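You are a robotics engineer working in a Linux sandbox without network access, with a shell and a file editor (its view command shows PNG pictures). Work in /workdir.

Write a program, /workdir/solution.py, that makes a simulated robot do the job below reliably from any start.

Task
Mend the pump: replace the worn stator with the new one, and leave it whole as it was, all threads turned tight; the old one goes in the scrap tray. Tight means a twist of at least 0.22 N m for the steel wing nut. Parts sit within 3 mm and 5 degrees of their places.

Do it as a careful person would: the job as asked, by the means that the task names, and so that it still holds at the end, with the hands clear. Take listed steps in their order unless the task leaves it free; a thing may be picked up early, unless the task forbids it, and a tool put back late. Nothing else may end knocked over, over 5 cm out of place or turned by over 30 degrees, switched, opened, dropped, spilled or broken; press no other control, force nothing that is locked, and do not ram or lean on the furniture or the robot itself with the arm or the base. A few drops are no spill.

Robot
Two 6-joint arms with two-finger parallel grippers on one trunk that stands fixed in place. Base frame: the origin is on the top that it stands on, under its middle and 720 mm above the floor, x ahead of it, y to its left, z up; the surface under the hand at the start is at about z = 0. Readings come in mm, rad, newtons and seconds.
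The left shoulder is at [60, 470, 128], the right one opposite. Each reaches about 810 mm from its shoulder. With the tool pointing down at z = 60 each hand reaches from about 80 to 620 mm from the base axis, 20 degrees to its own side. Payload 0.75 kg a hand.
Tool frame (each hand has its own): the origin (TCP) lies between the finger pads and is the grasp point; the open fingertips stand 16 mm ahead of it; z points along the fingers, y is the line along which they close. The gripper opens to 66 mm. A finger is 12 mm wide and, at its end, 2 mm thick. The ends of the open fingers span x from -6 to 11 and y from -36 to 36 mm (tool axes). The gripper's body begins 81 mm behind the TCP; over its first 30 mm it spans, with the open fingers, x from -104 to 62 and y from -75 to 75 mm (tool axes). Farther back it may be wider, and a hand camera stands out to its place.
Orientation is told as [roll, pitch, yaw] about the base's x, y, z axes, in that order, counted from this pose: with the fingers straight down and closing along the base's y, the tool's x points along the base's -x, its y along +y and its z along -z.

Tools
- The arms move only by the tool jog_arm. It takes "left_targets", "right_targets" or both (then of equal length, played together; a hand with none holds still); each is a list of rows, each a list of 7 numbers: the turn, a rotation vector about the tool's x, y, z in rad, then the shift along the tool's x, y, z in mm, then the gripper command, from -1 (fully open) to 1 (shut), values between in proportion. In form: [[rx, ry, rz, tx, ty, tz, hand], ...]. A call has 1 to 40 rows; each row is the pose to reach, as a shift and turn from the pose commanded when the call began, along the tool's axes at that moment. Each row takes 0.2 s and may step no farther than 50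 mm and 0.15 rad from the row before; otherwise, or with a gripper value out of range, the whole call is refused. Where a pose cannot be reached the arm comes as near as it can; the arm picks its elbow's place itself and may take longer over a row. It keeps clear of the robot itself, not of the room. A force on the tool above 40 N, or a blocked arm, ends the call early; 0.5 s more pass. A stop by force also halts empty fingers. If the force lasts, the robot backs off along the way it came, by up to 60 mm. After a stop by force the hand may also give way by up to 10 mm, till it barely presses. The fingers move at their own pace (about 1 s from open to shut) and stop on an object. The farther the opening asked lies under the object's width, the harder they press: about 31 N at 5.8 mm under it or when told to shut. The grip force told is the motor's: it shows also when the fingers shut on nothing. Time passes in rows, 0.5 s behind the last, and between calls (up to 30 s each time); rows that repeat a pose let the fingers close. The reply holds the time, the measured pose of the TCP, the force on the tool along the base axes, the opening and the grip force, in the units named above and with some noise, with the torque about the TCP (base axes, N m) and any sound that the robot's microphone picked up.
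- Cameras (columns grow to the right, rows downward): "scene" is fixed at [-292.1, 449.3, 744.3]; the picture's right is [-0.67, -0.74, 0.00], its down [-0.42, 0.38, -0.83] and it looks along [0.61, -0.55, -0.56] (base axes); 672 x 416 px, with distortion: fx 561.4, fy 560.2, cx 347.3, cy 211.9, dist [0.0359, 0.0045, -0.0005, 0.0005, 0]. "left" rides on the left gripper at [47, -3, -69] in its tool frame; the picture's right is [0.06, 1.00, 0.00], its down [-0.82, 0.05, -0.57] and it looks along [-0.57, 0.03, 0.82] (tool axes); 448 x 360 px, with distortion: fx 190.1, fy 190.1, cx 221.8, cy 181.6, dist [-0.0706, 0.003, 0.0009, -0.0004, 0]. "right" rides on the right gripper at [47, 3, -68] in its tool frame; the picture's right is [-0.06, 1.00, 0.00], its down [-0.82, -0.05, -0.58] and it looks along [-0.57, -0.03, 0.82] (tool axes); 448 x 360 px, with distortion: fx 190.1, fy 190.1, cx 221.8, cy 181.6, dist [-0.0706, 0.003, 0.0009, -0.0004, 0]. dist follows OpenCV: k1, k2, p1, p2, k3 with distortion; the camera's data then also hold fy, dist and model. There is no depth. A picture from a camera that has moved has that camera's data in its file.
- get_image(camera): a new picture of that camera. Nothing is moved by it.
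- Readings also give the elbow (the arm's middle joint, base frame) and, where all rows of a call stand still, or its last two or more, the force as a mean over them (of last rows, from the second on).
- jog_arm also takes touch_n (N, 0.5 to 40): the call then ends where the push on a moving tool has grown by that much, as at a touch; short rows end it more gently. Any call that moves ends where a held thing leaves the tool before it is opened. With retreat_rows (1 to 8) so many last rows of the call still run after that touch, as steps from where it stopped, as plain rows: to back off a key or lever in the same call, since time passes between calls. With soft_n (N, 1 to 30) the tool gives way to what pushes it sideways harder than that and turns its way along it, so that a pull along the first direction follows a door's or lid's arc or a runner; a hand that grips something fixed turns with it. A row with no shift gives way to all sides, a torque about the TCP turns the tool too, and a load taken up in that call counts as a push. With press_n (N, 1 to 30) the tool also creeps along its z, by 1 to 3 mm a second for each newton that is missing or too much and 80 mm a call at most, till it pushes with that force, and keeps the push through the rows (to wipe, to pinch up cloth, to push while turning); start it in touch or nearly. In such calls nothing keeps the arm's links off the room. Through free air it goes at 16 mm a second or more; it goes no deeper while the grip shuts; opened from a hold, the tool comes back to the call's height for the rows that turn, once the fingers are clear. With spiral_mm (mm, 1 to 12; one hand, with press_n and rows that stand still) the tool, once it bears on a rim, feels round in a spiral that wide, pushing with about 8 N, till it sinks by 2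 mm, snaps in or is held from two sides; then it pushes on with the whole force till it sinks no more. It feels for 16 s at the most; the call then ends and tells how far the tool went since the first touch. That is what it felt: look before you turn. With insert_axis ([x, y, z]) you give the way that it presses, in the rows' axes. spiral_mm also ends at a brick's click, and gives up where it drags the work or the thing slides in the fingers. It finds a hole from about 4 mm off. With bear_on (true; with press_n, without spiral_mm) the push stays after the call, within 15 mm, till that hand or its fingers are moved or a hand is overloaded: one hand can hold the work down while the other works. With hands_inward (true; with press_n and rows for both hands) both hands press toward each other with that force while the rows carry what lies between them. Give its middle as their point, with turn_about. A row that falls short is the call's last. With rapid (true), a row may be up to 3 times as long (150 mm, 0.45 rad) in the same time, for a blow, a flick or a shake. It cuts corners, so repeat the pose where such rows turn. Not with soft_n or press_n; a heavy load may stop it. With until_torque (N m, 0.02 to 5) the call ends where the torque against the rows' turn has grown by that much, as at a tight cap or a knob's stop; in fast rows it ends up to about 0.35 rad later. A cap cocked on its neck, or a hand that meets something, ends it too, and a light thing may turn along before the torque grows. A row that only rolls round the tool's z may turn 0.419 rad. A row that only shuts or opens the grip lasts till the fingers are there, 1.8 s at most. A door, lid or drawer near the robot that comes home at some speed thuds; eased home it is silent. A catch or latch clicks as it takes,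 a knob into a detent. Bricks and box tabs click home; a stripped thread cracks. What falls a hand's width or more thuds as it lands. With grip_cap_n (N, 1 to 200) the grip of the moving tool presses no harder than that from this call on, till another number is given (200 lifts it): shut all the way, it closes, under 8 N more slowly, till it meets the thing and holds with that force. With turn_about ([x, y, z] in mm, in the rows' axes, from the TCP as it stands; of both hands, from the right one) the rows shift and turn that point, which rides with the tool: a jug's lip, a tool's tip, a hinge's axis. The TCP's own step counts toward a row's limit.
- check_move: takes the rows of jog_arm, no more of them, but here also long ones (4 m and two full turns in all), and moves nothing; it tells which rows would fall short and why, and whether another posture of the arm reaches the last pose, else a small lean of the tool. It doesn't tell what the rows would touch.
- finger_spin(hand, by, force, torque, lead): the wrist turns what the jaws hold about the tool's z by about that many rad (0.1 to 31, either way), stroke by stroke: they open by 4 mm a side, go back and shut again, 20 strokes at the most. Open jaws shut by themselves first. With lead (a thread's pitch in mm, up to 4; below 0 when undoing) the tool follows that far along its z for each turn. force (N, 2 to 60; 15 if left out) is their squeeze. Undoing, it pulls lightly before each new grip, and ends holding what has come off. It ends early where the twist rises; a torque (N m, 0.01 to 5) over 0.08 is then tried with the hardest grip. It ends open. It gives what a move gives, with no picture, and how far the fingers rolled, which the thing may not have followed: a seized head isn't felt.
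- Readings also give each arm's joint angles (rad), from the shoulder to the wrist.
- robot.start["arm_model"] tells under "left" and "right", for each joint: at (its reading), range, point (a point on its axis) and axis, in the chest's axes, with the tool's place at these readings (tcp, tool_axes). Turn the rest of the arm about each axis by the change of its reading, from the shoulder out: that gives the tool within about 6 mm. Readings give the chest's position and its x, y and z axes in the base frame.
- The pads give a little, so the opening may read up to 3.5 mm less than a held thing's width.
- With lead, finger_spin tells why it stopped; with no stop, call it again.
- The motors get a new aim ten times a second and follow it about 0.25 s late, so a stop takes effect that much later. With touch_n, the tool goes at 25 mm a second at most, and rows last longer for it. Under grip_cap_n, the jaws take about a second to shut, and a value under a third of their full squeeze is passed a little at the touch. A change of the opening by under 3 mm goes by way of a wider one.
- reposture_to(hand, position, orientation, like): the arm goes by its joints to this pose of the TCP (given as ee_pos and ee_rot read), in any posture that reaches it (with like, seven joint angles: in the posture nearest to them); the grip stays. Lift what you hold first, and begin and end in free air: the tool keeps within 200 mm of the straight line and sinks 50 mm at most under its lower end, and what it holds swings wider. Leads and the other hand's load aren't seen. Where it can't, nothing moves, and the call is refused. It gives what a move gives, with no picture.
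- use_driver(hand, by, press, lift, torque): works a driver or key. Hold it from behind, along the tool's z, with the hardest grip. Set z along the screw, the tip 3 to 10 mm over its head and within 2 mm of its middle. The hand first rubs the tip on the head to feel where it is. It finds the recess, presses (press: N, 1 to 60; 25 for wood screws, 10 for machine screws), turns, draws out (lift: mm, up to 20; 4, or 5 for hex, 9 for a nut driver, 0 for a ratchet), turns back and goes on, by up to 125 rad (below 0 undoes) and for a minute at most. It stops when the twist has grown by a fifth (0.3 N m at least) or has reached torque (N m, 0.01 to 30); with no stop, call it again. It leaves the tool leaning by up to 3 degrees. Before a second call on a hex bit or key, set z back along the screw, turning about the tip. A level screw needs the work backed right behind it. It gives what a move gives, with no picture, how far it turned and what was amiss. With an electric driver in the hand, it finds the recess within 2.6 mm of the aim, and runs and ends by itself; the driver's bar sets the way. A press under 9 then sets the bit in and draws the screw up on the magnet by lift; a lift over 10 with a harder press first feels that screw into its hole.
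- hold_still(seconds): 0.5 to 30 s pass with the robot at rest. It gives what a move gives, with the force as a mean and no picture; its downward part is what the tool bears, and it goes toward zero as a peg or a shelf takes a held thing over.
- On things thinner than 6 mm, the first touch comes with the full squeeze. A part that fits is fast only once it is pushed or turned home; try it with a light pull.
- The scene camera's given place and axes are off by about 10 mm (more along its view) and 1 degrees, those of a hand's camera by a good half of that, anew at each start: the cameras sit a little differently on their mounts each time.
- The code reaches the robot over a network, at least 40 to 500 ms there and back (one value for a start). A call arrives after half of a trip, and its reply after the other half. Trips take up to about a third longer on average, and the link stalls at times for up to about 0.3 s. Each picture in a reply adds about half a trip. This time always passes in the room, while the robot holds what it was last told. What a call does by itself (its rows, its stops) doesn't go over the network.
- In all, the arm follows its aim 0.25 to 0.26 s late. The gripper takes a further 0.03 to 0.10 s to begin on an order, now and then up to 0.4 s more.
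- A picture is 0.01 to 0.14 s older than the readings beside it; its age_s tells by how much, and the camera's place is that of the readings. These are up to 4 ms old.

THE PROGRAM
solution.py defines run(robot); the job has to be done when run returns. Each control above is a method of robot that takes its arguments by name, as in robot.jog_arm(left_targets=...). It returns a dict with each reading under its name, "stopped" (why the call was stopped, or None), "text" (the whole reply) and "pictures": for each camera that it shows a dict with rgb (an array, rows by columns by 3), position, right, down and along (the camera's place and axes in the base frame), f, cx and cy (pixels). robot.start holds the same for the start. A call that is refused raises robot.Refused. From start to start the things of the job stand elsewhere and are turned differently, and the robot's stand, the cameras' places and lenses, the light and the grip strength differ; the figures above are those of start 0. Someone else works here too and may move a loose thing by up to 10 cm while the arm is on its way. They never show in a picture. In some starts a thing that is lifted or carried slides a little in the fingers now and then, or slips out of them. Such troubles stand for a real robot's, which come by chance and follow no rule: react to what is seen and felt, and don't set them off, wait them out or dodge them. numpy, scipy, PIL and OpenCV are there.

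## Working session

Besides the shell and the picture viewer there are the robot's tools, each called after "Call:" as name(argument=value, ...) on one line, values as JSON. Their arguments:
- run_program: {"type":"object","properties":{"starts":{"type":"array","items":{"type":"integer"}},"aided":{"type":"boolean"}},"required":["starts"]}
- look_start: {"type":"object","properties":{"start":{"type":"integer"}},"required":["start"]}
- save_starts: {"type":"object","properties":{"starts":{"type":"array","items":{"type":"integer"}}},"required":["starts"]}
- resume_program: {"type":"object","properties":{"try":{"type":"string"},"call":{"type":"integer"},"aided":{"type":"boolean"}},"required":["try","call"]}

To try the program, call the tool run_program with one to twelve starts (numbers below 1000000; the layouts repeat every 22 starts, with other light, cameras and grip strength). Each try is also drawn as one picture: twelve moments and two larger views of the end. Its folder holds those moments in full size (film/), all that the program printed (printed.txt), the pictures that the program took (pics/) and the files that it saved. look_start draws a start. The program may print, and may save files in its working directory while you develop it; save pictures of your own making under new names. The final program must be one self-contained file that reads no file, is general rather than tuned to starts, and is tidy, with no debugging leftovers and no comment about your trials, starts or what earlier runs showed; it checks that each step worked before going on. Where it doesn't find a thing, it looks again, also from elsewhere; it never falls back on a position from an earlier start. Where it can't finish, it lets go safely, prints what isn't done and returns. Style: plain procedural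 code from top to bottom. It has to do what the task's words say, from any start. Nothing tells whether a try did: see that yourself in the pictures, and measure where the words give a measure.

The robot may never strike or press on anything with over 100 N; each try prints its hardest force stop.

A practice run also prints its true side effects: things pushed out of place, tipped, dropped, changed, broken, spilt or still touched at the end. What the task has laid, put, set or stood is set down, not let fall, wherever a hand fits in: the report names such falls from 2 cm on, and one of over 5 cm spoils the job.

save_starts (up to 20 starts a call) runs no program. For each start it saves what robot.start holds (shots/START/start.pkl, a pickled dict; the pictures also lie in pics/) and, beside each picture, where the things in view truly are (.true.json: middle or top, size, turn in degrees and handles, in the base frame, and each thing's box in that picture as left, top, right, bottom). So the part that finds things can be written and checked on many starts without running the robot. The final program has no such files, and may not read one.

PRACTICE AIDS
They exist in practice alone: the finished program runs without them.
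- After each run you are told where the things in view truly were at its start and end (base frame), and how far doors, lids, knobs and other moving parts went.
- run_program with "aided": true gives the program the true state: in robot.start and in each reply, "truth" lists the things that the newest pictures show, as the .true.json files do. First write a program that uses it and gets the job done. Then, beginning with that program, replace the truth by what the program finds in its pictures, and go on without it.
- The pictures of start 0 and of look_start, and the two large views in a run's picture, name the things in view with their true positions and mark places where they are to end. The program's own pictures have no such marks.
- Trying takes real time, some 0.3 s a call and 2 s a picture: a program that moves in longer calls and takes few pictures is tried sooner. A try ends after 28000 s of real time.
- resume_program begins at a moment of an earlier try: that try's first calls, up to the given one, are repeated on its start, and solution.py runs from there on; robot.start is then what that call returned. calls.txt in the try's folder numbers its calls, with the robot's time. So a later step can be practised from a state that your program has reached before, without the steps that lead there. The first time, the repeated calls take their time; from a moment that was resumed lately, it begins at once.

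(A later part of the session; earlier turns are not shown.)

```bash
cd /workdir && ls -la . src dev runs && for f in src/a_geom.py src/b_shapes.py src/c_parts.py; do echo "#### $f"; cat $f; done
```

```text
.:
total 40
drwxr-xr-x  8 agent agent 4096 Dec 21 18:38 .
drwxr-xr-x 22 root  root  4096 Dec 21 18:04 ..
drwxr-xr-x  3 agent agent 4096 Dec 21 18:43 dev
drwxr-xr-x  2 agent agent 4096 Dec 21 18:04 pics
drwxr-xr-x 14 agent agent 4096 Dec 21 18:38 runs
drwxr-xr-x 28 agent agent 4096 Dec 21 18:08 shots
-rw-r--r--  1 agent agent 1504 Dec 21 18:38 solution.py
drwxr-xr-x  2 agent agent 4096 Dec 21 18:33 src
drwxr-xr-x  3 agent agent 4096 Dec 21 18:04 start0

dev:
total 1168
drwxr-xr-x 3 agent agent    4096 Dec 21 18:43 .
drwxr-xr-x 8 agent agent    4096 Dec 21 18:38 ..
-rw-r--r-- 1 agent agent    2636 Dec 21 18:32 F.pkl
-rw-r--r-- 1 agent agent     721 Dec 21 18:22 G.pkl
-rw-r--r-- 1 agent agent    2191 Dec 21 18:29 MO.pkl
drwxr-xr-x 2 agent agent    4096 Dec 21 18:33 __pycache__
-rw-r--r-- 1 agent agent     572 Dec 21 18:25 arm.py
-rw-r--r-- 1 agent agent    2678 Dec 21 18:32 fing2.py
-rw-r--r-- 1 agent agent    5085 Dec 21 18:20 geo.py
-rw-r--r-- 1 agent agent    1017 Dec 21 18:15 lib.py
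-rw-r--r-- 1 agent agent     825 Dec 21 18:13 mont.py
-rw-r--r-- 1 agent agent    1270 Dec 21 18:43 nutfit.py
-rw-r--r-- 1 agent agent 1131131 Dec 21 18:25 poses005.pkl
-rw-r--r-- 1 agent agent     509 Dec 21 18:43 poslog.py
-rw-r--r-- 1 agent agent    1332 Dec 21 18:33 x.py

runs:
total 56
drwxr-xr-x 14 agent agent 4096 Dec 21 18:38 .
drwxr-xr-x  8 agent agent 4096 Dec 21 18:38 ..
drwxr-xr-x  4 agent agent 4096 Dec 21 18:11 003_start0
drwxr-xr-x  4 agent agent 4096 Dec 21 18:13 004_start0
drwxr-xr-x  4 agent agent 4096 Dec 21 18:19 005_start0
drwxr-xr-x  4 agent agent 4096 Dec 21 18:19 005_start2
drwxr-xr-x  4 agent agent 4096 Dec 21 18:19 005_start3
drwxr-xr-x  4 agent agent 4096 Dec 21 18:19 005_start4
drwxr-xr-x  4 agent agent 4096 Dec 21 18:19 005_start5
drwxr-xr-x  4 agent agent 4096 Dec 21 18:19 005_start9
drwxr-xr-x  4 agent agent 4096 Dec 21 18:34 006_start9
drwxr-xr-x  4 agent agent 4096 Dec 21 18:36 007_start9
drwxr-xr-x  4 agent agent 4096 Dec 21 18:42 008_start0
drwxr-xr-x  4 agent agent 4096 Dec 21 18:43 008_start9

src:
total 48
drwxr-xr-x 2 agent agent 4096 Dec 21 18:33 .
drwxr-xr-x 8 agent agent 4096 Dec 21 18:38 ..
-rw-r--r-- 1 agent agent 2561 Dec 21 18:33 a_geom.py
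-rw-r--r-- 1 agent agent 2294 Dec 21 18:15 b_shapes.py
-rw-r--r-- 1 agent agent 3268 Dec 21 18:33 c_parts.py
-rw-r--r-- 1 agent agent 8029 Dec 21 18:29 d_fit.py
-rw-r--r-- 1 agent agent 8442 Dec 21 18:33 e_arm.py
-rw-r--r-- 1 agent agent 4199 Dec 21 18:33 f_see.py
#### src/a_geom.py
import cv2
import numpy as np
from scipy.spatial.transform import Rotation

# ---------------------------------------------------------------- geometry

DOWN = np.diag([-1.0, 1.0, -1.0])       # tool axes with the fingers straight down
UP = np.array([0.0, 0.0, 1.0])


def frame(axes=np.eye(3), place=(0, 0, 0)):
    pose = np.eye(4)
    pose[:3, :3] = axes
    pose[:3, 3] = place
    return pose


def shift(x=0.0, y=0.0, z=0.0):
    return frame(place=(x, y, z))


def turn(vector):
    return frame(cv2.Rodrigues(np.array(vector, float))[0])


def spin(angle):
    return turn([0.0, 0.0, angle])


def twist(q):
    """The pose for a rotation vector followed by a shift."""
    return shift(*q[3:6]) @ turn(q[:3])


def untwist(pose):
    return np.r_[Rotation.from_matrix(pose[:3, :3]).as_rotvec(), pose[:3, 3]]


def inverse(pose):
    return frame(pose[:3, :3].T, -pose[:3, :3].T @ pose[:3, 3])


def carry(pose, points):
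    return np.asarray(points, float) @ pose[:3, :3].T + pose[:3, 3]


def length(vector):
    return float(np.linalg.norm(vector))


def wrap(angle, period=2 * np.pi):
    return (angle + period / 2) % period - period / 2


def project(picture, points):
    """Pixels of points given in the camera's frame."""
    depth = np.maximum(points[:, 2], 1.0)
    x, y = points[:, 0] / depth, points[:, 1] / depth
    k1, k2, p1, p2, k3 = picture["dist"]
    r2 = np.minimum(x * x + y * y, 3.5)
    gain = 1 + r2 * (k1 + r2 * (k2 + r2 * k3))
    u = x * gain + 2 * p1 * x * y + p2 * (r2 + 2 * x * x)
    v = y * gain + 2 * p2 * x * y + p1 * (r2 + 2 * y * y)
    return np.c_[picture["f"] * u + picture["cx"], picture["fy"] * v + picture["cy"]]


def rays(picture, pixels):
    """Directions, in the camera's frame, that pixels look along."""
    pixels = np.asarray(pixels, float).reshape(-1, 2)
    scale = np.array([picture["f"], picture["fy"]])
    flat = (pixels - [picture["cx"], picture["cy"]]) / scale
    for _ in range(12):
        flat = flat + (pixels - project(picture, 10 * np.c_[flat, np.ones(len(flat))])) / scale
    return np.c_[flat, np.ones(len(flat))]


def on_plane(picture, camera, pixels, height):
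    """Where pixels meet the level plane at that height."""
    ways = rays(picture, pixels) @ camera[:3, :3].T
    reach = (height - camera[2, 3]) / np.minimum(ways[:, 2], -1e-3)
    return camera[:3, 3] + ways * reach[:, None]


def told_camera(picture):
    axes = np.array([picture["right"], picture["down"], picture["along"]], float).T
    return frame(Rotation.from_matrix(axes).as_matrix(), picture["position"])
#### src/b_shapes.py
# ---------------------------------------------------------------- shapes
# A shape holds sample points on its edges with their tangents, upright barrels (whose outline
# depends on the view) and convex solids that hide what lies behind them.

SKIN = 0.25     # solids are shrunk by this much, so that they do not hide their own edges


def shape(edges=(), barrels=(), solids=()):
    return {"edges": np.vstack([np.zeros((0, 6)), *edges]), "barrels": list(barrels),
            "solids": list(solids)}


def joined(*shapes):
    return shape([s["edges"] for s in shapes], [b for s in shapes for b in s["barrels"]],
                 [b for s in shapes for b in s["solids"]])


def line(a, b, count):
    a, b = np.array(a, float), np.array(b, float)
    along = (np.arange(count)[:, None] + 0.5) / count
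    return np.c_[a + along * (b - a), np.tile((b - a) / length(b - a), (count, 1))]


def circle(radius, z, count, x=0.0, y=0.0):
    a = (np.arange(count) + 0.5) * 2 * np.pi / count
    return np.c_[x + radius * np.cos(a), y + radius * np.sin(a), z + 0 * a,
                 -np.sin(a), np.cos(a), 0 * a]


def outline(corners, z, counts):
    ends = zip(corners, np.roll(corners, -1, axis=0), counts)
    return np.vstack([line([*a, z], [*b, z], n) for a, b, n in ends if n])


def prism(corners, z0, z1, pose=np.eye(4)):
    """The faces of a convex upright prism whose corners run anticlockwise."""
    corners = np.array(corners, float)
    sides = np.roll(corners, -1, axis=0) - corners
    normals = np.c_[sides[:, 1], -sides[:, 0]] / np.linalg.norm(sides, axis=1)[:, None]
    faces = np.c_[normals, np.zeros(len(corners)), np.sum(normals * corners, axis=1)]
    faces = np.vstack([faces, [0, 0, 1, z1], [0, 0, -1, -z0]])
    normals = faces[:, :3] @ pose[:3, :3].T
    return np.c_[normals, faces[:, 3] + normals @ pose[:3, 3] - SKIN]


def drum(radius, z0, z1, x=0.0, y=0.0, sides=20):
    return prism(circle(radius, 0, sides, x, y)[:, :2], z0, z1)


def rectangle(x, y):
    return np.array([[x, -y], [x, y], [-x, y], [-x, -y]], float)


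def lozenge(waist, waist_run, tip, reach):
    """The outline of a two-bolt flange that lies along y."""
    half = np.array([[tip, -reach], [waist, -waist_run], [waist, waist_run], [tip, reach]], float)
    return np.vstack([half, -half])
#### src/c_parts.py
# ---------------------------------------------------------------- the things of the job
# The pump's frame lies on the bench under the rotor, with the rods along y and the inlet along x.
# A loose part's frame lies in the middle of its underside. Sizes are in mm.

ROD_Y = 62.0
ROD_TOP = 150.5
SEAT = {"stator": 44.0, "ring": 116.0, "flange": 128.0, "nut": 140.0}
FINGERTIP = np.array([3.0, 0.0, 18.5])


def pump_shape():
    plate, body = rectangle(59.4, 94.4), lozenge(36.0, 5.0, 12.0, 75.4)
    runs = [20, 0, 20, 4] * 2
    return shape(
        [outline(plate, 7.4, [40, 28, 40, 28]), outline(body, 44.0, runs),
         outline(body, 33.0, runs), circle(39.7, 8.6, 40)],
        [(0, y, 4.0, 46, 138, 24) for y in (-ROD_Y, ROD_Y)],
        [prism(plate, 0, 7.4), prism(body, 33, 44), drum(28, 0, 33, sides=12)]
        + [drum(4, 44, ROD_TOP, 0, y, 8) for y in (-ROD_Y, ROD_Y)])


def stator_shape():
    return shape([circle(25.7, 0, 40), circle(25.7, 72, 40), circle(15, 72, 24)],
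                 [(0, 0, 25.7, 2, 70, 18)], [drum(25.7, 0, 72)])


def ring_shape():
    return shape([circle(25.7, 0.3, 40), circle(25.7, 12, 48), circle(13, 12, 32)],
                 [(0, 0, 25.7, 1, 11, 4)], [drum(25.7, 0.3, 12)])


def flange_shape():
    plate = lozenge(25.1, 8.0, 8.6, 75.2)
    runs = [20, 0, 20, 4] * 2
    return shape([outline(plate, 0.5, runs), outline(plate, 12, runs), circle(15.8, 12, 24),
                  circle(15.5, 50.8, 32), circle(10.6, 50.8, 24)],
                 [(0, 0, 15.8, 14, 32, 8)], [prism(plate, 0.5, 12), drum(15.5, 12, 50.8)])


def nut_shape():
    return shape([circle(7.9, 0, 16), circle(7.9, 11.2, 16)], [],
                 [drum(7.9, 0, 11.2, sides=12), prism(rectangle(2.5, 20), 4, 23)])


def finger_shape(opening):
    """The outline edges of both fingers, in the tool's frame."""
    edges = np.vstack([line([-4.07, 0.68, 12], [-26.72, 7.03, -50], 30),
                       line([8.74, 3.43, 15], [15.69, 18.86, -20], 24),
                       line([7.0, 0.1, 18.57], [-1.0, 0.0, 18.34], 8)]) + [0, opening / 2, 0, 0, 0, 0]
    return shape([edges, edges * [1, -1, 1, 1, -1, 1]])


def finger_mask(picture, mount, opening):
    """The pixels that the fingers cover, with a margin."""
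    blade = np.array([[8, 0, 18.6], [-2, 0, 18.4], [8, 2, 18.6], [-30, 8, -60], [-30, 34, -60],
                      [19, 27, -38], [19, 5, -38]], float)
    knuckle = np.array([[x, y, z] for x, z in ((17, -26), (25, -38), (29, -50), (-25, -60))
                        for y in (5, 34)], float)
    mask = np.zeros(picture["rgb"].shape[:2], np.uint8)
    for side in (-1, 1):
        for corners in (blade, knuckle):
            corners = carry(inverse(mount), (corners + [0, opening / 2, 0]) * [1, side, 1])
            points = np.vstack([corners + t * (corner - corners)
                                for corner in corners for t in (0.1, 0.25, 0.5, 1)])
            hull = cv2.convexHull(project(picture, points[points[:, 2] > 4]).astype(np.int32))
            cv2.fillConvexPoly(mask, hull, 1)
    return cv2.dilate(mask, cv2.getStructuringElement(cv2.MORPH_ELLIPSE, (7, 7))) > 0


SHAPES = {"pump": pump_shape(), "stator": stator_shape(), "ring": ring_shape(),
          "flange": flange_shape(), "nut": nut_shape()}
```

```bash
cd /workdir && for f in src/d_fit.py src/e_arm.py src/f_see.py; do echo "#### $f"; cat $f; done
```

```text
#### src/d_fit.py
# ---------------------------------------------------------------- fitting shapes to pictures

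def hidden(points, eye, solids):
    """Which points have one of the solids between them and the eye."""
    covered = np.zeros(len(points), bool)
    for faces in solids:
        start = points @ faces[:, :3].T - faces[:, 3]
        slope = (eye @ faces[:, :3].T - faces[:, 3]) - start
        cut = -start / np.where(np.abs(slope) < 1e-9, 1e-9, slope)
        enter = np.where(slope < 0, cut, 0.0).max(axis=1)
        leave = np.where(slope >= 0, cut, 1.0).min(axis=1)
        covered |= np.maximum(enter, 0.0) < np.minimum(leave, 1.0)
    return covered


def edges_from(body, eye):
    """All edge samples of a shape, with its barrels' outlines as seen from the eye."""
    edges = [body["edges"]]
    for x, y, radius, z0, z1, count in body["barrels"]:
        bearing = np.arctan2(eye[1] - y, eye[0] - x)
        half = np.arccos(min(radius / max(np.hypot(eye[0] - x, eye[1] - y), 1e-6), 1.0))
        for a in (bearing - half, bearing + half):
            u, v = x + radius * np.cos(a), y + radius * np.sin(a)
            edges.append(line([u, v, z0], [u, v, z1], count))
    return np.vstack(edges)


def in_sight(picture, scene):
    """For each (shape, pose in the camera's frame) of the scene, the edge samples in view."""
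    height, width = picture["rgb"].shape[:2]
    backs = [inverse(pose) for _, pose in scene]
    seen = []
    for (body, pose), back in zip(scene, backs):
        edges = edges_from(body, back[:3, 3])
        points = carry(pose, edges[:, :3])
        pixels = project(picture, points)
        keep = (points[:, 2] > 20) & np.all((pixels > 3) & (pixels < [width - 4, height - 4]), axis=1)
        if "blind" in picture and body.get("masked", True):
            u, v = pixels[keep].round().astype(int).T
            keep[keep] = ~picture["blind"][v, u]
        for (other, _), to_other in zip(scene, backs):
            keep[keep] = ~hidden(carry(to_other, points[keep]), to_other[:3, 3], other["solids"])
        seen.append(edges[keep])
    return seen


def pixels_of(picture, scene, seen, ahead=0.0):
    points = [carry(pose, e[:, :3] + ahead * e[:, 3:]) for (_, pose), e in zip(scene, seen)]
    return project(picture, np.vstack(points))


def normals_of(picture, scene, seen, pixels):
    along = pixels_of(picture, scene, seen, 0.1) - pixels
    along /= np.maximum(np.linalg.norm(along, axis=1), 1e-9)[:, None]
    return np.c_[-along[:, 1], along[:, 0]]


def tones(picture):
    """The picture's colours, scaled so that an edge counts alike in dim and bright light."""
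    if "tones" not in picture:
        image = np.sqrt(picture["rgb"].astype(np.float32) + 8)
        image *= 100 / np.median(image[:len(image) // 2])
        grey = image.mean(axis=2, keepdims=True)
        picture["tones"] = cv2.GaussianBlur(grey + 1.6 * (image - grey), (0, 0), 0.5)
    return picture["tones"]


def contrast_across(picture, pixels, normals, steps):
    """How sharply the colour changes at these steps along each sample's normal."""
    grid = np.r_[steps[0] - 0.5, steps, steps[-1] + 0.5]
    line_of = pixels[:, None] + grid[None, :, None] * normals[:, None]
    along = np.c_[normals[:, 1], -normals[:, 0]][:, None]
    profile = 0
    for aside in (-1.2, -0.4, 0.4, 1.2):
        spots = (line_of + aside * along).astype(np.float32)
        profile = profile + cv2.remap(tones(picture), spots, None, cv2.INTER_CUBIC,
                                      borderMode=cv2.BORDER_REPLICATE) / 4
    return np.linalg.norm(profile[:, 2:] - profile[:, :-2], axis=2) / np.sqrt(3)


def nearest_edges(picture, pixels, normals, reach):
    """The offset of the likeliest picture edge from each sample, and a weight for it."""
    span = np.ceil(2 * reach + 1)
    steps = np.arange(-span, span + 0.1, 0.5)
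    sharp = contrast_across(picture, pixels, normals, steps)
    before, here, after = sharp[:, :-2], sharp[:, 1:-1], sharp[:, 2:]
    peak = (here > before) & (here >= after) & (here > 1.2)
    offsets = steps[1:-1] + 0.25 * (before - after) / np.minimum(before - 2 * here + after, -1e-6) * peak
    worth = peak * here / (here + 5.0)
    best = np.argmax(worth * np.exp(-0.5 * (offsets / reach) ** 2), axis=1)
    rows = np.arange(len(pixels))
    return offsets[rows, best], worth[rows, best]


def fit(pictures, scenes_at, spread, reaches=(4, 3, 2, 1.5, 1, 1), start=None):
    """Finds the q for which the shapes of scenes_at(q), one scene a picture, lie on the edges.

    spread is how far each entry of q is expected from zero. Returns q and, for each shape of the
    first picture, how many samples are in view and what share of them lies on an edge."""
    spread = np.asarray(spread, float)
    q = np.zeros(len(spread)) if start is None else np.array(start, float)
    nudges = np.diag(spread * 1e-3)
    for reach in reaches:
        scenes = scenes_at(q)
        nudged = [scenes_at(q + nudge) for nudge in nudges]
        slopes, offsets, worths, counts = [], [], [], []
        for k, (picture, scene) in enumerate(zip(pictures, scenes)):
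            seen = in_sight(picture, scene)
            counts.append([len(e) for e in seen])
            if not sum(counts[-1]):
                continue
            pixels = pixels_of(picture, scene, seen)
            normals = normals_of(picture, scene, seen, pixels)
            offset, worth = nearest_edges(picture, pixels, normals, reach)
            slopes.append(np.array([np.sum((pixels_of(picture, other[k], seen) - pixels) * normals, axis=1)
                                    for other in nudged]).T * 1e3)
            offsets.append(offset)
            worths.append(worth)
        if not sum(counts[0]):
            return q, [(0, 0.0)] * len(counts[0])
        slope, offset, worth = np.vstack(slopes), np.concatenate(offsets), np.concatenate(worths)
        step = np.zeros(len(q))
        for width in (reach, 0.7 * reach, 0.5 * reach, 0.5 * reach):
            weight = worth / (1 + ((offset - slope @ step) / width) ** 2) ** 2 / max(reach, 1.0) ** 2
            step = np.linalg.solve((slope.T * weight) @ slope + np.eye(len(q)),
                                   (slope.T * weight) @ offset - q / spread)
        q = q + step * spread
    match = np.minimum(worth / 0.5, 1.0) * np.exp(-0.5 * ((offset - slope @ step) / 0.7) ** 2)
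    pieces = np.split(match, np.cumsum(counts[0]))[:-1]
    return q, [(len(piece), float(piece.mean()) if len(piece) else 0.0) for piece in pieces]


def edge_scores(picture, edges, poses):
    """For each pose (in the camera's frame), how well the edge samples run along picture edges."""
    if "grain" not in picture:
        smooth = cv2.GaussianBlur(tones(picture), (0, 0), 1.0)
        gx, gy = (cv2.Sobel(smooth, cv2.CV_32F, *way) / 8 for way in ((1, 0), (0, 1)))
        xx, xy, yy = (gx * gx).sum(axis=2), (gx * gy).sum(axis=2), (gy * gy).sum(axis=2)
        picture["grain"] = np.dstack([yy - xx, -2 * xy]) / (xx + yy + 12.0)[:, :, None]
    scores = []
    for batch in np.array_split(np.array(poses), len(poses) // 400 + 1):
        points = edges[:, :3] @ batch[:, :3, :3].transpose(0, 2, 1) + batch[:, None, :3, 3]
        ahead = points + 0.1 * edges[:, 3:] @ batch[:, :3, :3].transpose(0, 2, 1)
        pixels = project(picture, points.reshape(-1, 3))
        du, dv = (project(picture, ahead.reshape(-1, 3)) - pixels).T
        heading = np.c_[du * du - dv * dv, 2 * du * dv] / (du * du + dv * dv + 1e-12)[:, None]
        spots = pixels.reshape(len(batch), -1, 2).astype(np.float32)
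        grain = cv2.remap(picture["grain"], spots, None, cv2.INTER_LINEAR)
        scores.append((grain * heading.reshape(grain.shape)).sum(axis=2).mean(axis=1))
    return np.concatenate(scores)


def grid(*axes):
    return np.stack(np.meshgrid(*axes, indexing="ij"), axis=-1).reshape(-1, len(axes))


def twists(qs):
    poses = np.tile(np.eye(4), (len(qs), 1, 1))
    poses[:, :3, :3] = Rotation.from_rotvec(qs[:, :3]).as_matrix()
    poses[:, :3, 3] = qs[:, 3:]
    return poses
#### src/e_arm.py
# ---------------------------------------------------------------- the arms
# The motors' readings differ from the truth by an offset in each joint, a sag and a shift of the
# arm's foot. These are worked out from pictures of the pump, so poses here are true ones.

JOINTS = [0, 1, 3, 4, 5, 6]
ERROR_SPREAD = np.r_[[0.035] * 6, [8.0] * 3, [0.02] * 2, [0.003] * 2, [0.01], [0.5] * 2, [2.0]]


def new_arm(job, name):
    start = job["reply"]
    model = start["arm_model"][name]
    chest = frame(Rotation.from_matrix(np.transpose(start["chest axes"])).as_matrix(),
                  start["chest position"])
    axes = np.array(model["axis"])[JOINTS] @ chest[:3, :3].T
    tool = frame(Rotation.from_matrix(np.transpose(model["tool_axes"])).as_matrix(), model["tcp"])
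    arm = {"job": job, "name": name, "side": 1 if name == "left" else -1,
           "zero": np.array(model["at"])[JOINTS], "range": np.array(model["range"])[JOINTS],
           "axes": axes / np.linalg.norm(axes, axis=1)[:, None],
           "points": carry(chest, np.array(model["point"])[JOINTS]), "tool": chest @ tool,
           "errors": np.zeros(len(ERROR_SPREAD)), "fixes": [], "grip": -1.0, "held": None}
    arm["aim"] = read_pose(arm)
    arm["mount"] = inverse(arm["aim"]) @ told_camera(start["pictures"][name])
    return arm


def reading(arm, name):
    return np.array(arm["job"]["reply"][f"{arm['name']}_{name}"], float)


def read_pose(arm):
    axes = Rotation.from_euler("xyz", reading(arm, "ee_rot")).as_matrix() @ DOWN
    return frame(axes, reading(arm, "ee_pos"))


def chain(arm, joints):
    """The tool's pose at these joint angles, and its turn and shift for each joint's turn."""
    pose, axes, points = np.eye(4), [], []
    for axis, point, angle in zip(arm["axes"], arm["points"], joints - arm["zero"]):
        axes.append(pose[:3, :3] @ axis)
        points.append(carry(pose, point))
        step = turn(axis * angle)
        step[:3, 3] = point - step[:3, :3] @ point
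        pose = pose @ step
    pose = pose @ arm["tool"]
    return pose, np.c_[axes, np.cross(axes, pose[:3, 3] - np.array(points))].T


def gap(pose, goal):
    """The turn and shift, along the base's axes, that lead from one pose to the other."""
    return np.r_[cv2.Rodrigues(goal[:3, :3] @ pose[:3, :3].T)[0].ravel(), goal[:3, 3] - pose[:3, 3]]


def solve(pose_at, arm, goal, joints):
    """The joint angles, near the given ones, at which pose_at gives the goal."""
    scale = np.array([200.0] * 3 + [1.0] * 3)
    for _ in range(40):
        miss = gap(pose_at(joints), goal) * scale
        if length(miss) < 0.01:
            break
        slopes = chain(arm, joints)[1] * scale[:, None]
        step = np.linalg.solve(slopes.T @ slopes + 20 * np.eye(6), slopes.T @ miss)
        joints = joints + step * min(1.0, 0.4 / np.abs(step).max())
        joints[:5] = np.clip(joints[:5], arm["range"][:5, 0] + 0.05, arm["range"][:5, 1] - 0.05)
    return joints


def motor_joints(arm, pose):
    """The joint angles for a pose as the motors would read it."""
    return solve(lambda q: chain(arm, q)[0], arm, pose, reading(arm, "joint angles")[JOINTS])


def joints_now(arm):
    return motor_joints(arm, read_pose(arm))


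def modelled_pose(arm, joints, errors):
    bends = errors[:6].copy()
    bends[1] += errors[9] * np.sin(joints[1])
    bends[2] += errors[10] * np.sin(joints[1] + joints[2])
    return shift(*errors[6:9]) @ chain(arm, joints + bends)[0] @ twist(errors[11:])


def true_pose(arm, joints):
    """Where the tool truly is at these readings: the model, and what it left at nearby fixes."""
    pose = modelled_pose(arm, joints, arm["errors"])
    if not arm["fixes"]:
        return pose
    apart = (arm["fix_joints"] - joints) / [0.15, 0.2, 0.3, 0.4, 0.4, 0.8]
    weights = np.exp(-0.5 * (apart ** 2).sum(axis=1)) * arm["fix_weights"]
    rest = weights @ arm["fix_rests"] / (weights.sum() + 0.02)
    return frame(turn(rest[:3])[:3, :3] @ pose[:3, :3], pose[:3, 3] + rest[3:])


def tool_pose(arm):
    return true_pose(arm, joints_now(arm))


def learn(arm, pose):
    """Takes in that the tool is now truly at this pose."""
    arm["fixes"].append((joints_now(arm), pose))
    joints = np.array([q for q, _ in arm["fixes"]])
    age = np.arange(len(joints))[::-1]
    crowd = np.exp(-0.5 * (((joints[:, None] - joints) / 0.15) ** 2).sum(axis=2))
    chosen = [k for k in range(len(joints)) if crowd[k, k + 1:].sum() < 0.8]
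    noise = np.array([0.003] * 3 + [0.6] * 3)

    def rests(errors, among):
        return np.array([gap(modelled_pose(arm, joints[k], errors), arm["fixes"][k][1]) for k in among])

    for _ in range(3 if len(joints) < 4 else 1):
        miss = rests(arm["errors"], chosen) / noise
        slopes = np.array([(miss - rests(arm["errors"] + nudge, chosen) / noise).ravel() * 1e3
                           for nudge in np.diag(ERROR_SPREAD * 1e-3)])
        trust = np.repeat(1 / (1 + (miss ** 2).sum(axis=1) / 60) if len(joints) > 6 else np.ones(len(miss)), 6)
        step = np.linalg.solve((slopes * trust) @ slopes.T + np.eye(len(slopes)),
                               (slopes * trust) @ miss.ravel() - arm["errors"] / ERROR_SPREAD)
        arm["errors"] = arm["errors"] + step * ERROR_SPREAD
    arm["fix_joints"] = joints
    arm["fix_rests"] = rests(arm["errors"], range(len(joints)))
    arm["fix_weights"] = 0.3 ** np.minimum(age, 3)


def joints_for(arm, goal, near=None):
    """The readings at which the tool is truly at the goal."""
    if near is None:
        near = joints_now(arm)
    joints = solve(lambda q: true_pose(arm, q), arm, goal, near)
    joints[5] = wrap(joints[5])
    return joints


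def reaches(arm, goal):
    joints = joints_for(arm, goal)
    miss = gap(true_pose(arm, joints), goal)
    return length(miss[3:]) < 1 and length(miss[:3]) < 0.01 and joints[2] > 0.3 and abs(joints[5]) < 3.0


def call(job, tool, **arguments):
    job["reply"] = getattr(job["robot"], tool)(**arguments)
    return job["reply"]


def grip_for(opening):
    return float(np.clip(1 - opening / 33.0, -1, 1))


def play(arm, poses, grips=None, **options):
    """Sends the arm through these poses, given as the motors would read them, a row each."""
    grips = [arm["grip"]] * len(poses) if grips is None else grips
    while poses:
        rows = []
        for pose, grip in zip(poses[:40], grips):
            row = untwist(inverse(arm["aim"]) @ pose)
            if length(row[:3]) > 2.8:
                break
            rows.append([float(value) for value in (*row, grip)])
        reply = call(arm["job"], "jog_arm", **{arm["name"] + "_targets": rows}, **options)
        arm["aim"], arm["grip"] = poses[len(rows) - 1], rows[-1][6]
        poses, grips = poses[len(rows):], grips[len(rows):]
        if reply["stopped"]:
            arm["aim"] = read_pose(arm)
            break
    return reply["stopped"]


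def way_to(arm, start, end, pace):
    """Rows from the joint angles start to end, along which the tool's middle goes straight."""
    first, last = chain(arm, start)[0], chain(arm, end)[0]
    roll = (end[5] - start[5]) * np.sign(arm["axes"][5] @ arm["tool"][:3, 2])
    swing = untwist(inverse(first) @ last @ spin(-roll))[:3]
    count = int(max(length(last[:3, 3] - first[:3, 3]) / pace,
                    length(swing + [0, 0, roll]) / 0.12, length(swing) / 0.12, abs(roll) / 0.2)) + 1
    while True:
        poses = [frame((first @ turn(swing * t) @ spin(roll * t))[:3, :3],
                       first[:3, 3] + t * (last[:3, 3] - first[:3, 3]))
                 for t in np.arange(count + 1) / count]
        if max(length(gap(a, b)[:3]) for a, b in zip(poses, poses[1:])) < 0.13:
            return poses[1:]
        count += 1


def move(arm, *goals, pace=25.0, **options):
    """Moves the tool straight from goal to goal."""
    joints, poses = motor_joints(arm, arm["aim"]), []
    for goal in goals:
        end = joints_for(arm, goal, joints)
        poses += way_to(arm, joints, end, pace)
        joints = end
    poses[-1:] = [poses[-1]] * 2
    return play(arm, poses, **options)


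def set_jaws(arm, opening, rows=2, **options):
    play(arm, [arm["aim"]] * rows, [grip_for(opening)] * rows, **options)
    return float(reading(arm, "opening"))


def pointing(place, heading, lean=0.0):
    """A tool pose whose camera looks toward the heading, the fingers leaning that way too."""
    return shift(*place) @ spin(heading) @ turn([0, -lean, 0]) @ frame(DOWN)
#### src/f_see.py
# ---------------------------------------------------------------- seeing

def photograph(job, camera):
    return dict(job["robot"].get_image(camera=camera)["pictures"][camera])


def hand_picture(arm):
    picture = photograph(arm["job"], arm["name"])
    picture["blind"] = finger_mask(picture, arm["mount"], reading(arm, "opening"))
    return picture


def camera_pose(arm):
    return tool_pose(arm) @ arm["mount"]


def calibrate_mount(arm):
    """Finds the hand camera's true place on the gripper from the outline of the fingers."""
    pictures, fingers = [], []
    for opening in (40.0, 66.0):
        set_jaws(arm, opening, rows=4)
        pictures.append(photograph(arm["job"], arm["name"]))
        fingers.append(finger_shape(reading(arm, "opening")))
    told = inverse(arm["mount"])
    offsets = grid([0], [0], [0], np.arange(-16, 17, 1.5), np.arange(-16, 17, 1.5), np.arange(-26, 27, 2.0))
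    scores = sum(edge_scores(p, f["edges"][::3], twists(offsets) @ told) for p, f in zip(pictures, fingers))
    best = (0.0, None)
    for k in np.argsort(-scores)[:3]:
        q, matches = fit(pictures, lambda q: [[(f, twist(q) @ told)] for f in fingers],
                         [0.01] * 3 + [10.0] * 3, start=offsets[k])
        best = max(best, (matches[0][1], q), key=lambda entry: entry[0])
    if best[0] > 0.6:
        arm["mount"] = inverse(twist(best[1]) @ told)
    return best[0]


def pump_scene(job):
    """The pump and the parts on it, with their poses in the base frame."""
    return [(SHAPES["pump"], job["pump"])] + [
        (SHAPES[part["kind"]], part["pose"]) for part in job["parts"].values() if part["on_pump"]]


def share(matches):
    counts, shares = np.array(matches, float).T
    return float(counts @ shares / max(counts.sum(), 1))


def sight_pump(arm, picture, wide=False):
    """The camera's pose from a picture of the pump, and how well the pump's edges matched."""
    scene = pump_scene(arm["job"])
    guess = camera_pose(arm)
    pivot = shift(*carry(inverse(guess), carry(arm["job"]["pump"], [0, 0, 90])))
    starts = [inverse(guess)]
    if wide:
        seen = in_sight(picture, [(body, starts[0] @ pose) for body, pose in scene])
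        edges = np.vstack([np.c_[carry(pose, e[:, :3]), e[:, 3:] @ pose[:3, :3].T]
                           for (_, pose), e in zip(scene, seen)])
        if len(edges) < 60:
            return guess, 0.0
        pans = np.arange(-0.16, 0.161, 0.009)
        turns = twists(grid(pans, pans, [-0.07, 0, 0.07], [0], [0], [0]))
        starts = []
        for offset in ([0, 0, 0], [0, 0, 12], [0, 0, -12], [14, 0, 0], [-14, 0, 0], [0, 14, 0], [0, -14, 0]):
            poses = turns @ shift(*offset) @ inverse(guess)
            scores = edge_scores(picture, edges[::4], poses)
            starts.append((scores.max(), poses[scores.argmax()]))
        starts = [pose for _, pose in sorted(starts, key=lambda entry: -entry[0])]
    best = (guess, 0.0)
    for start in starts:
        def view(q):
            return pivot @ twist(q) @ inverse(pivot) @ start
        q, matches = fit([picture], lambda q: [[(body, view(q) @ pose) for body, pose in scene]],
                         [0.05] * 3 + [10.0] * 3 if wide else [0.01] * 3 + [2.0] * 3,
                         reaches=(5, 4, 3, 2, 1.5, 1, 1) if wide else (3, 2, 1.5, 1, 1))
        if sum(count for count, _ in matches) >= 60 and share(matches) > best[1]:
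            best = (inverse(view(q)), share(matches))
        if best[1] > 0.68:
            break
    return best


def take_bearings(arm):
    """Takes a picture and, if it shows the pump, learns from it where the hand truly is."""
    picture = hand_picture(arm)
    camera, match = sight_pump(arm, picture, wide=len(arm["fixes"]) < 2)
    if match < 0.62 and len(arm["fixes"]) >= 2:
        camera, match = max((camera, match), sight_pump(arm, picture, wide=True), key=lambda e: e[1])
    picture["sure"] = match >= 0.62
    picture["match"] = match
    picture["surprise"] = gap(tool_pose(arm), camera @ inverse(arm["mount"]))
    if picture["sure"]:
        learn(arm, camera @ inverse(arm["mount"]))
    picture["camera"] = camera if picture["sure"] else camera_pose(arm)
    return picture
```

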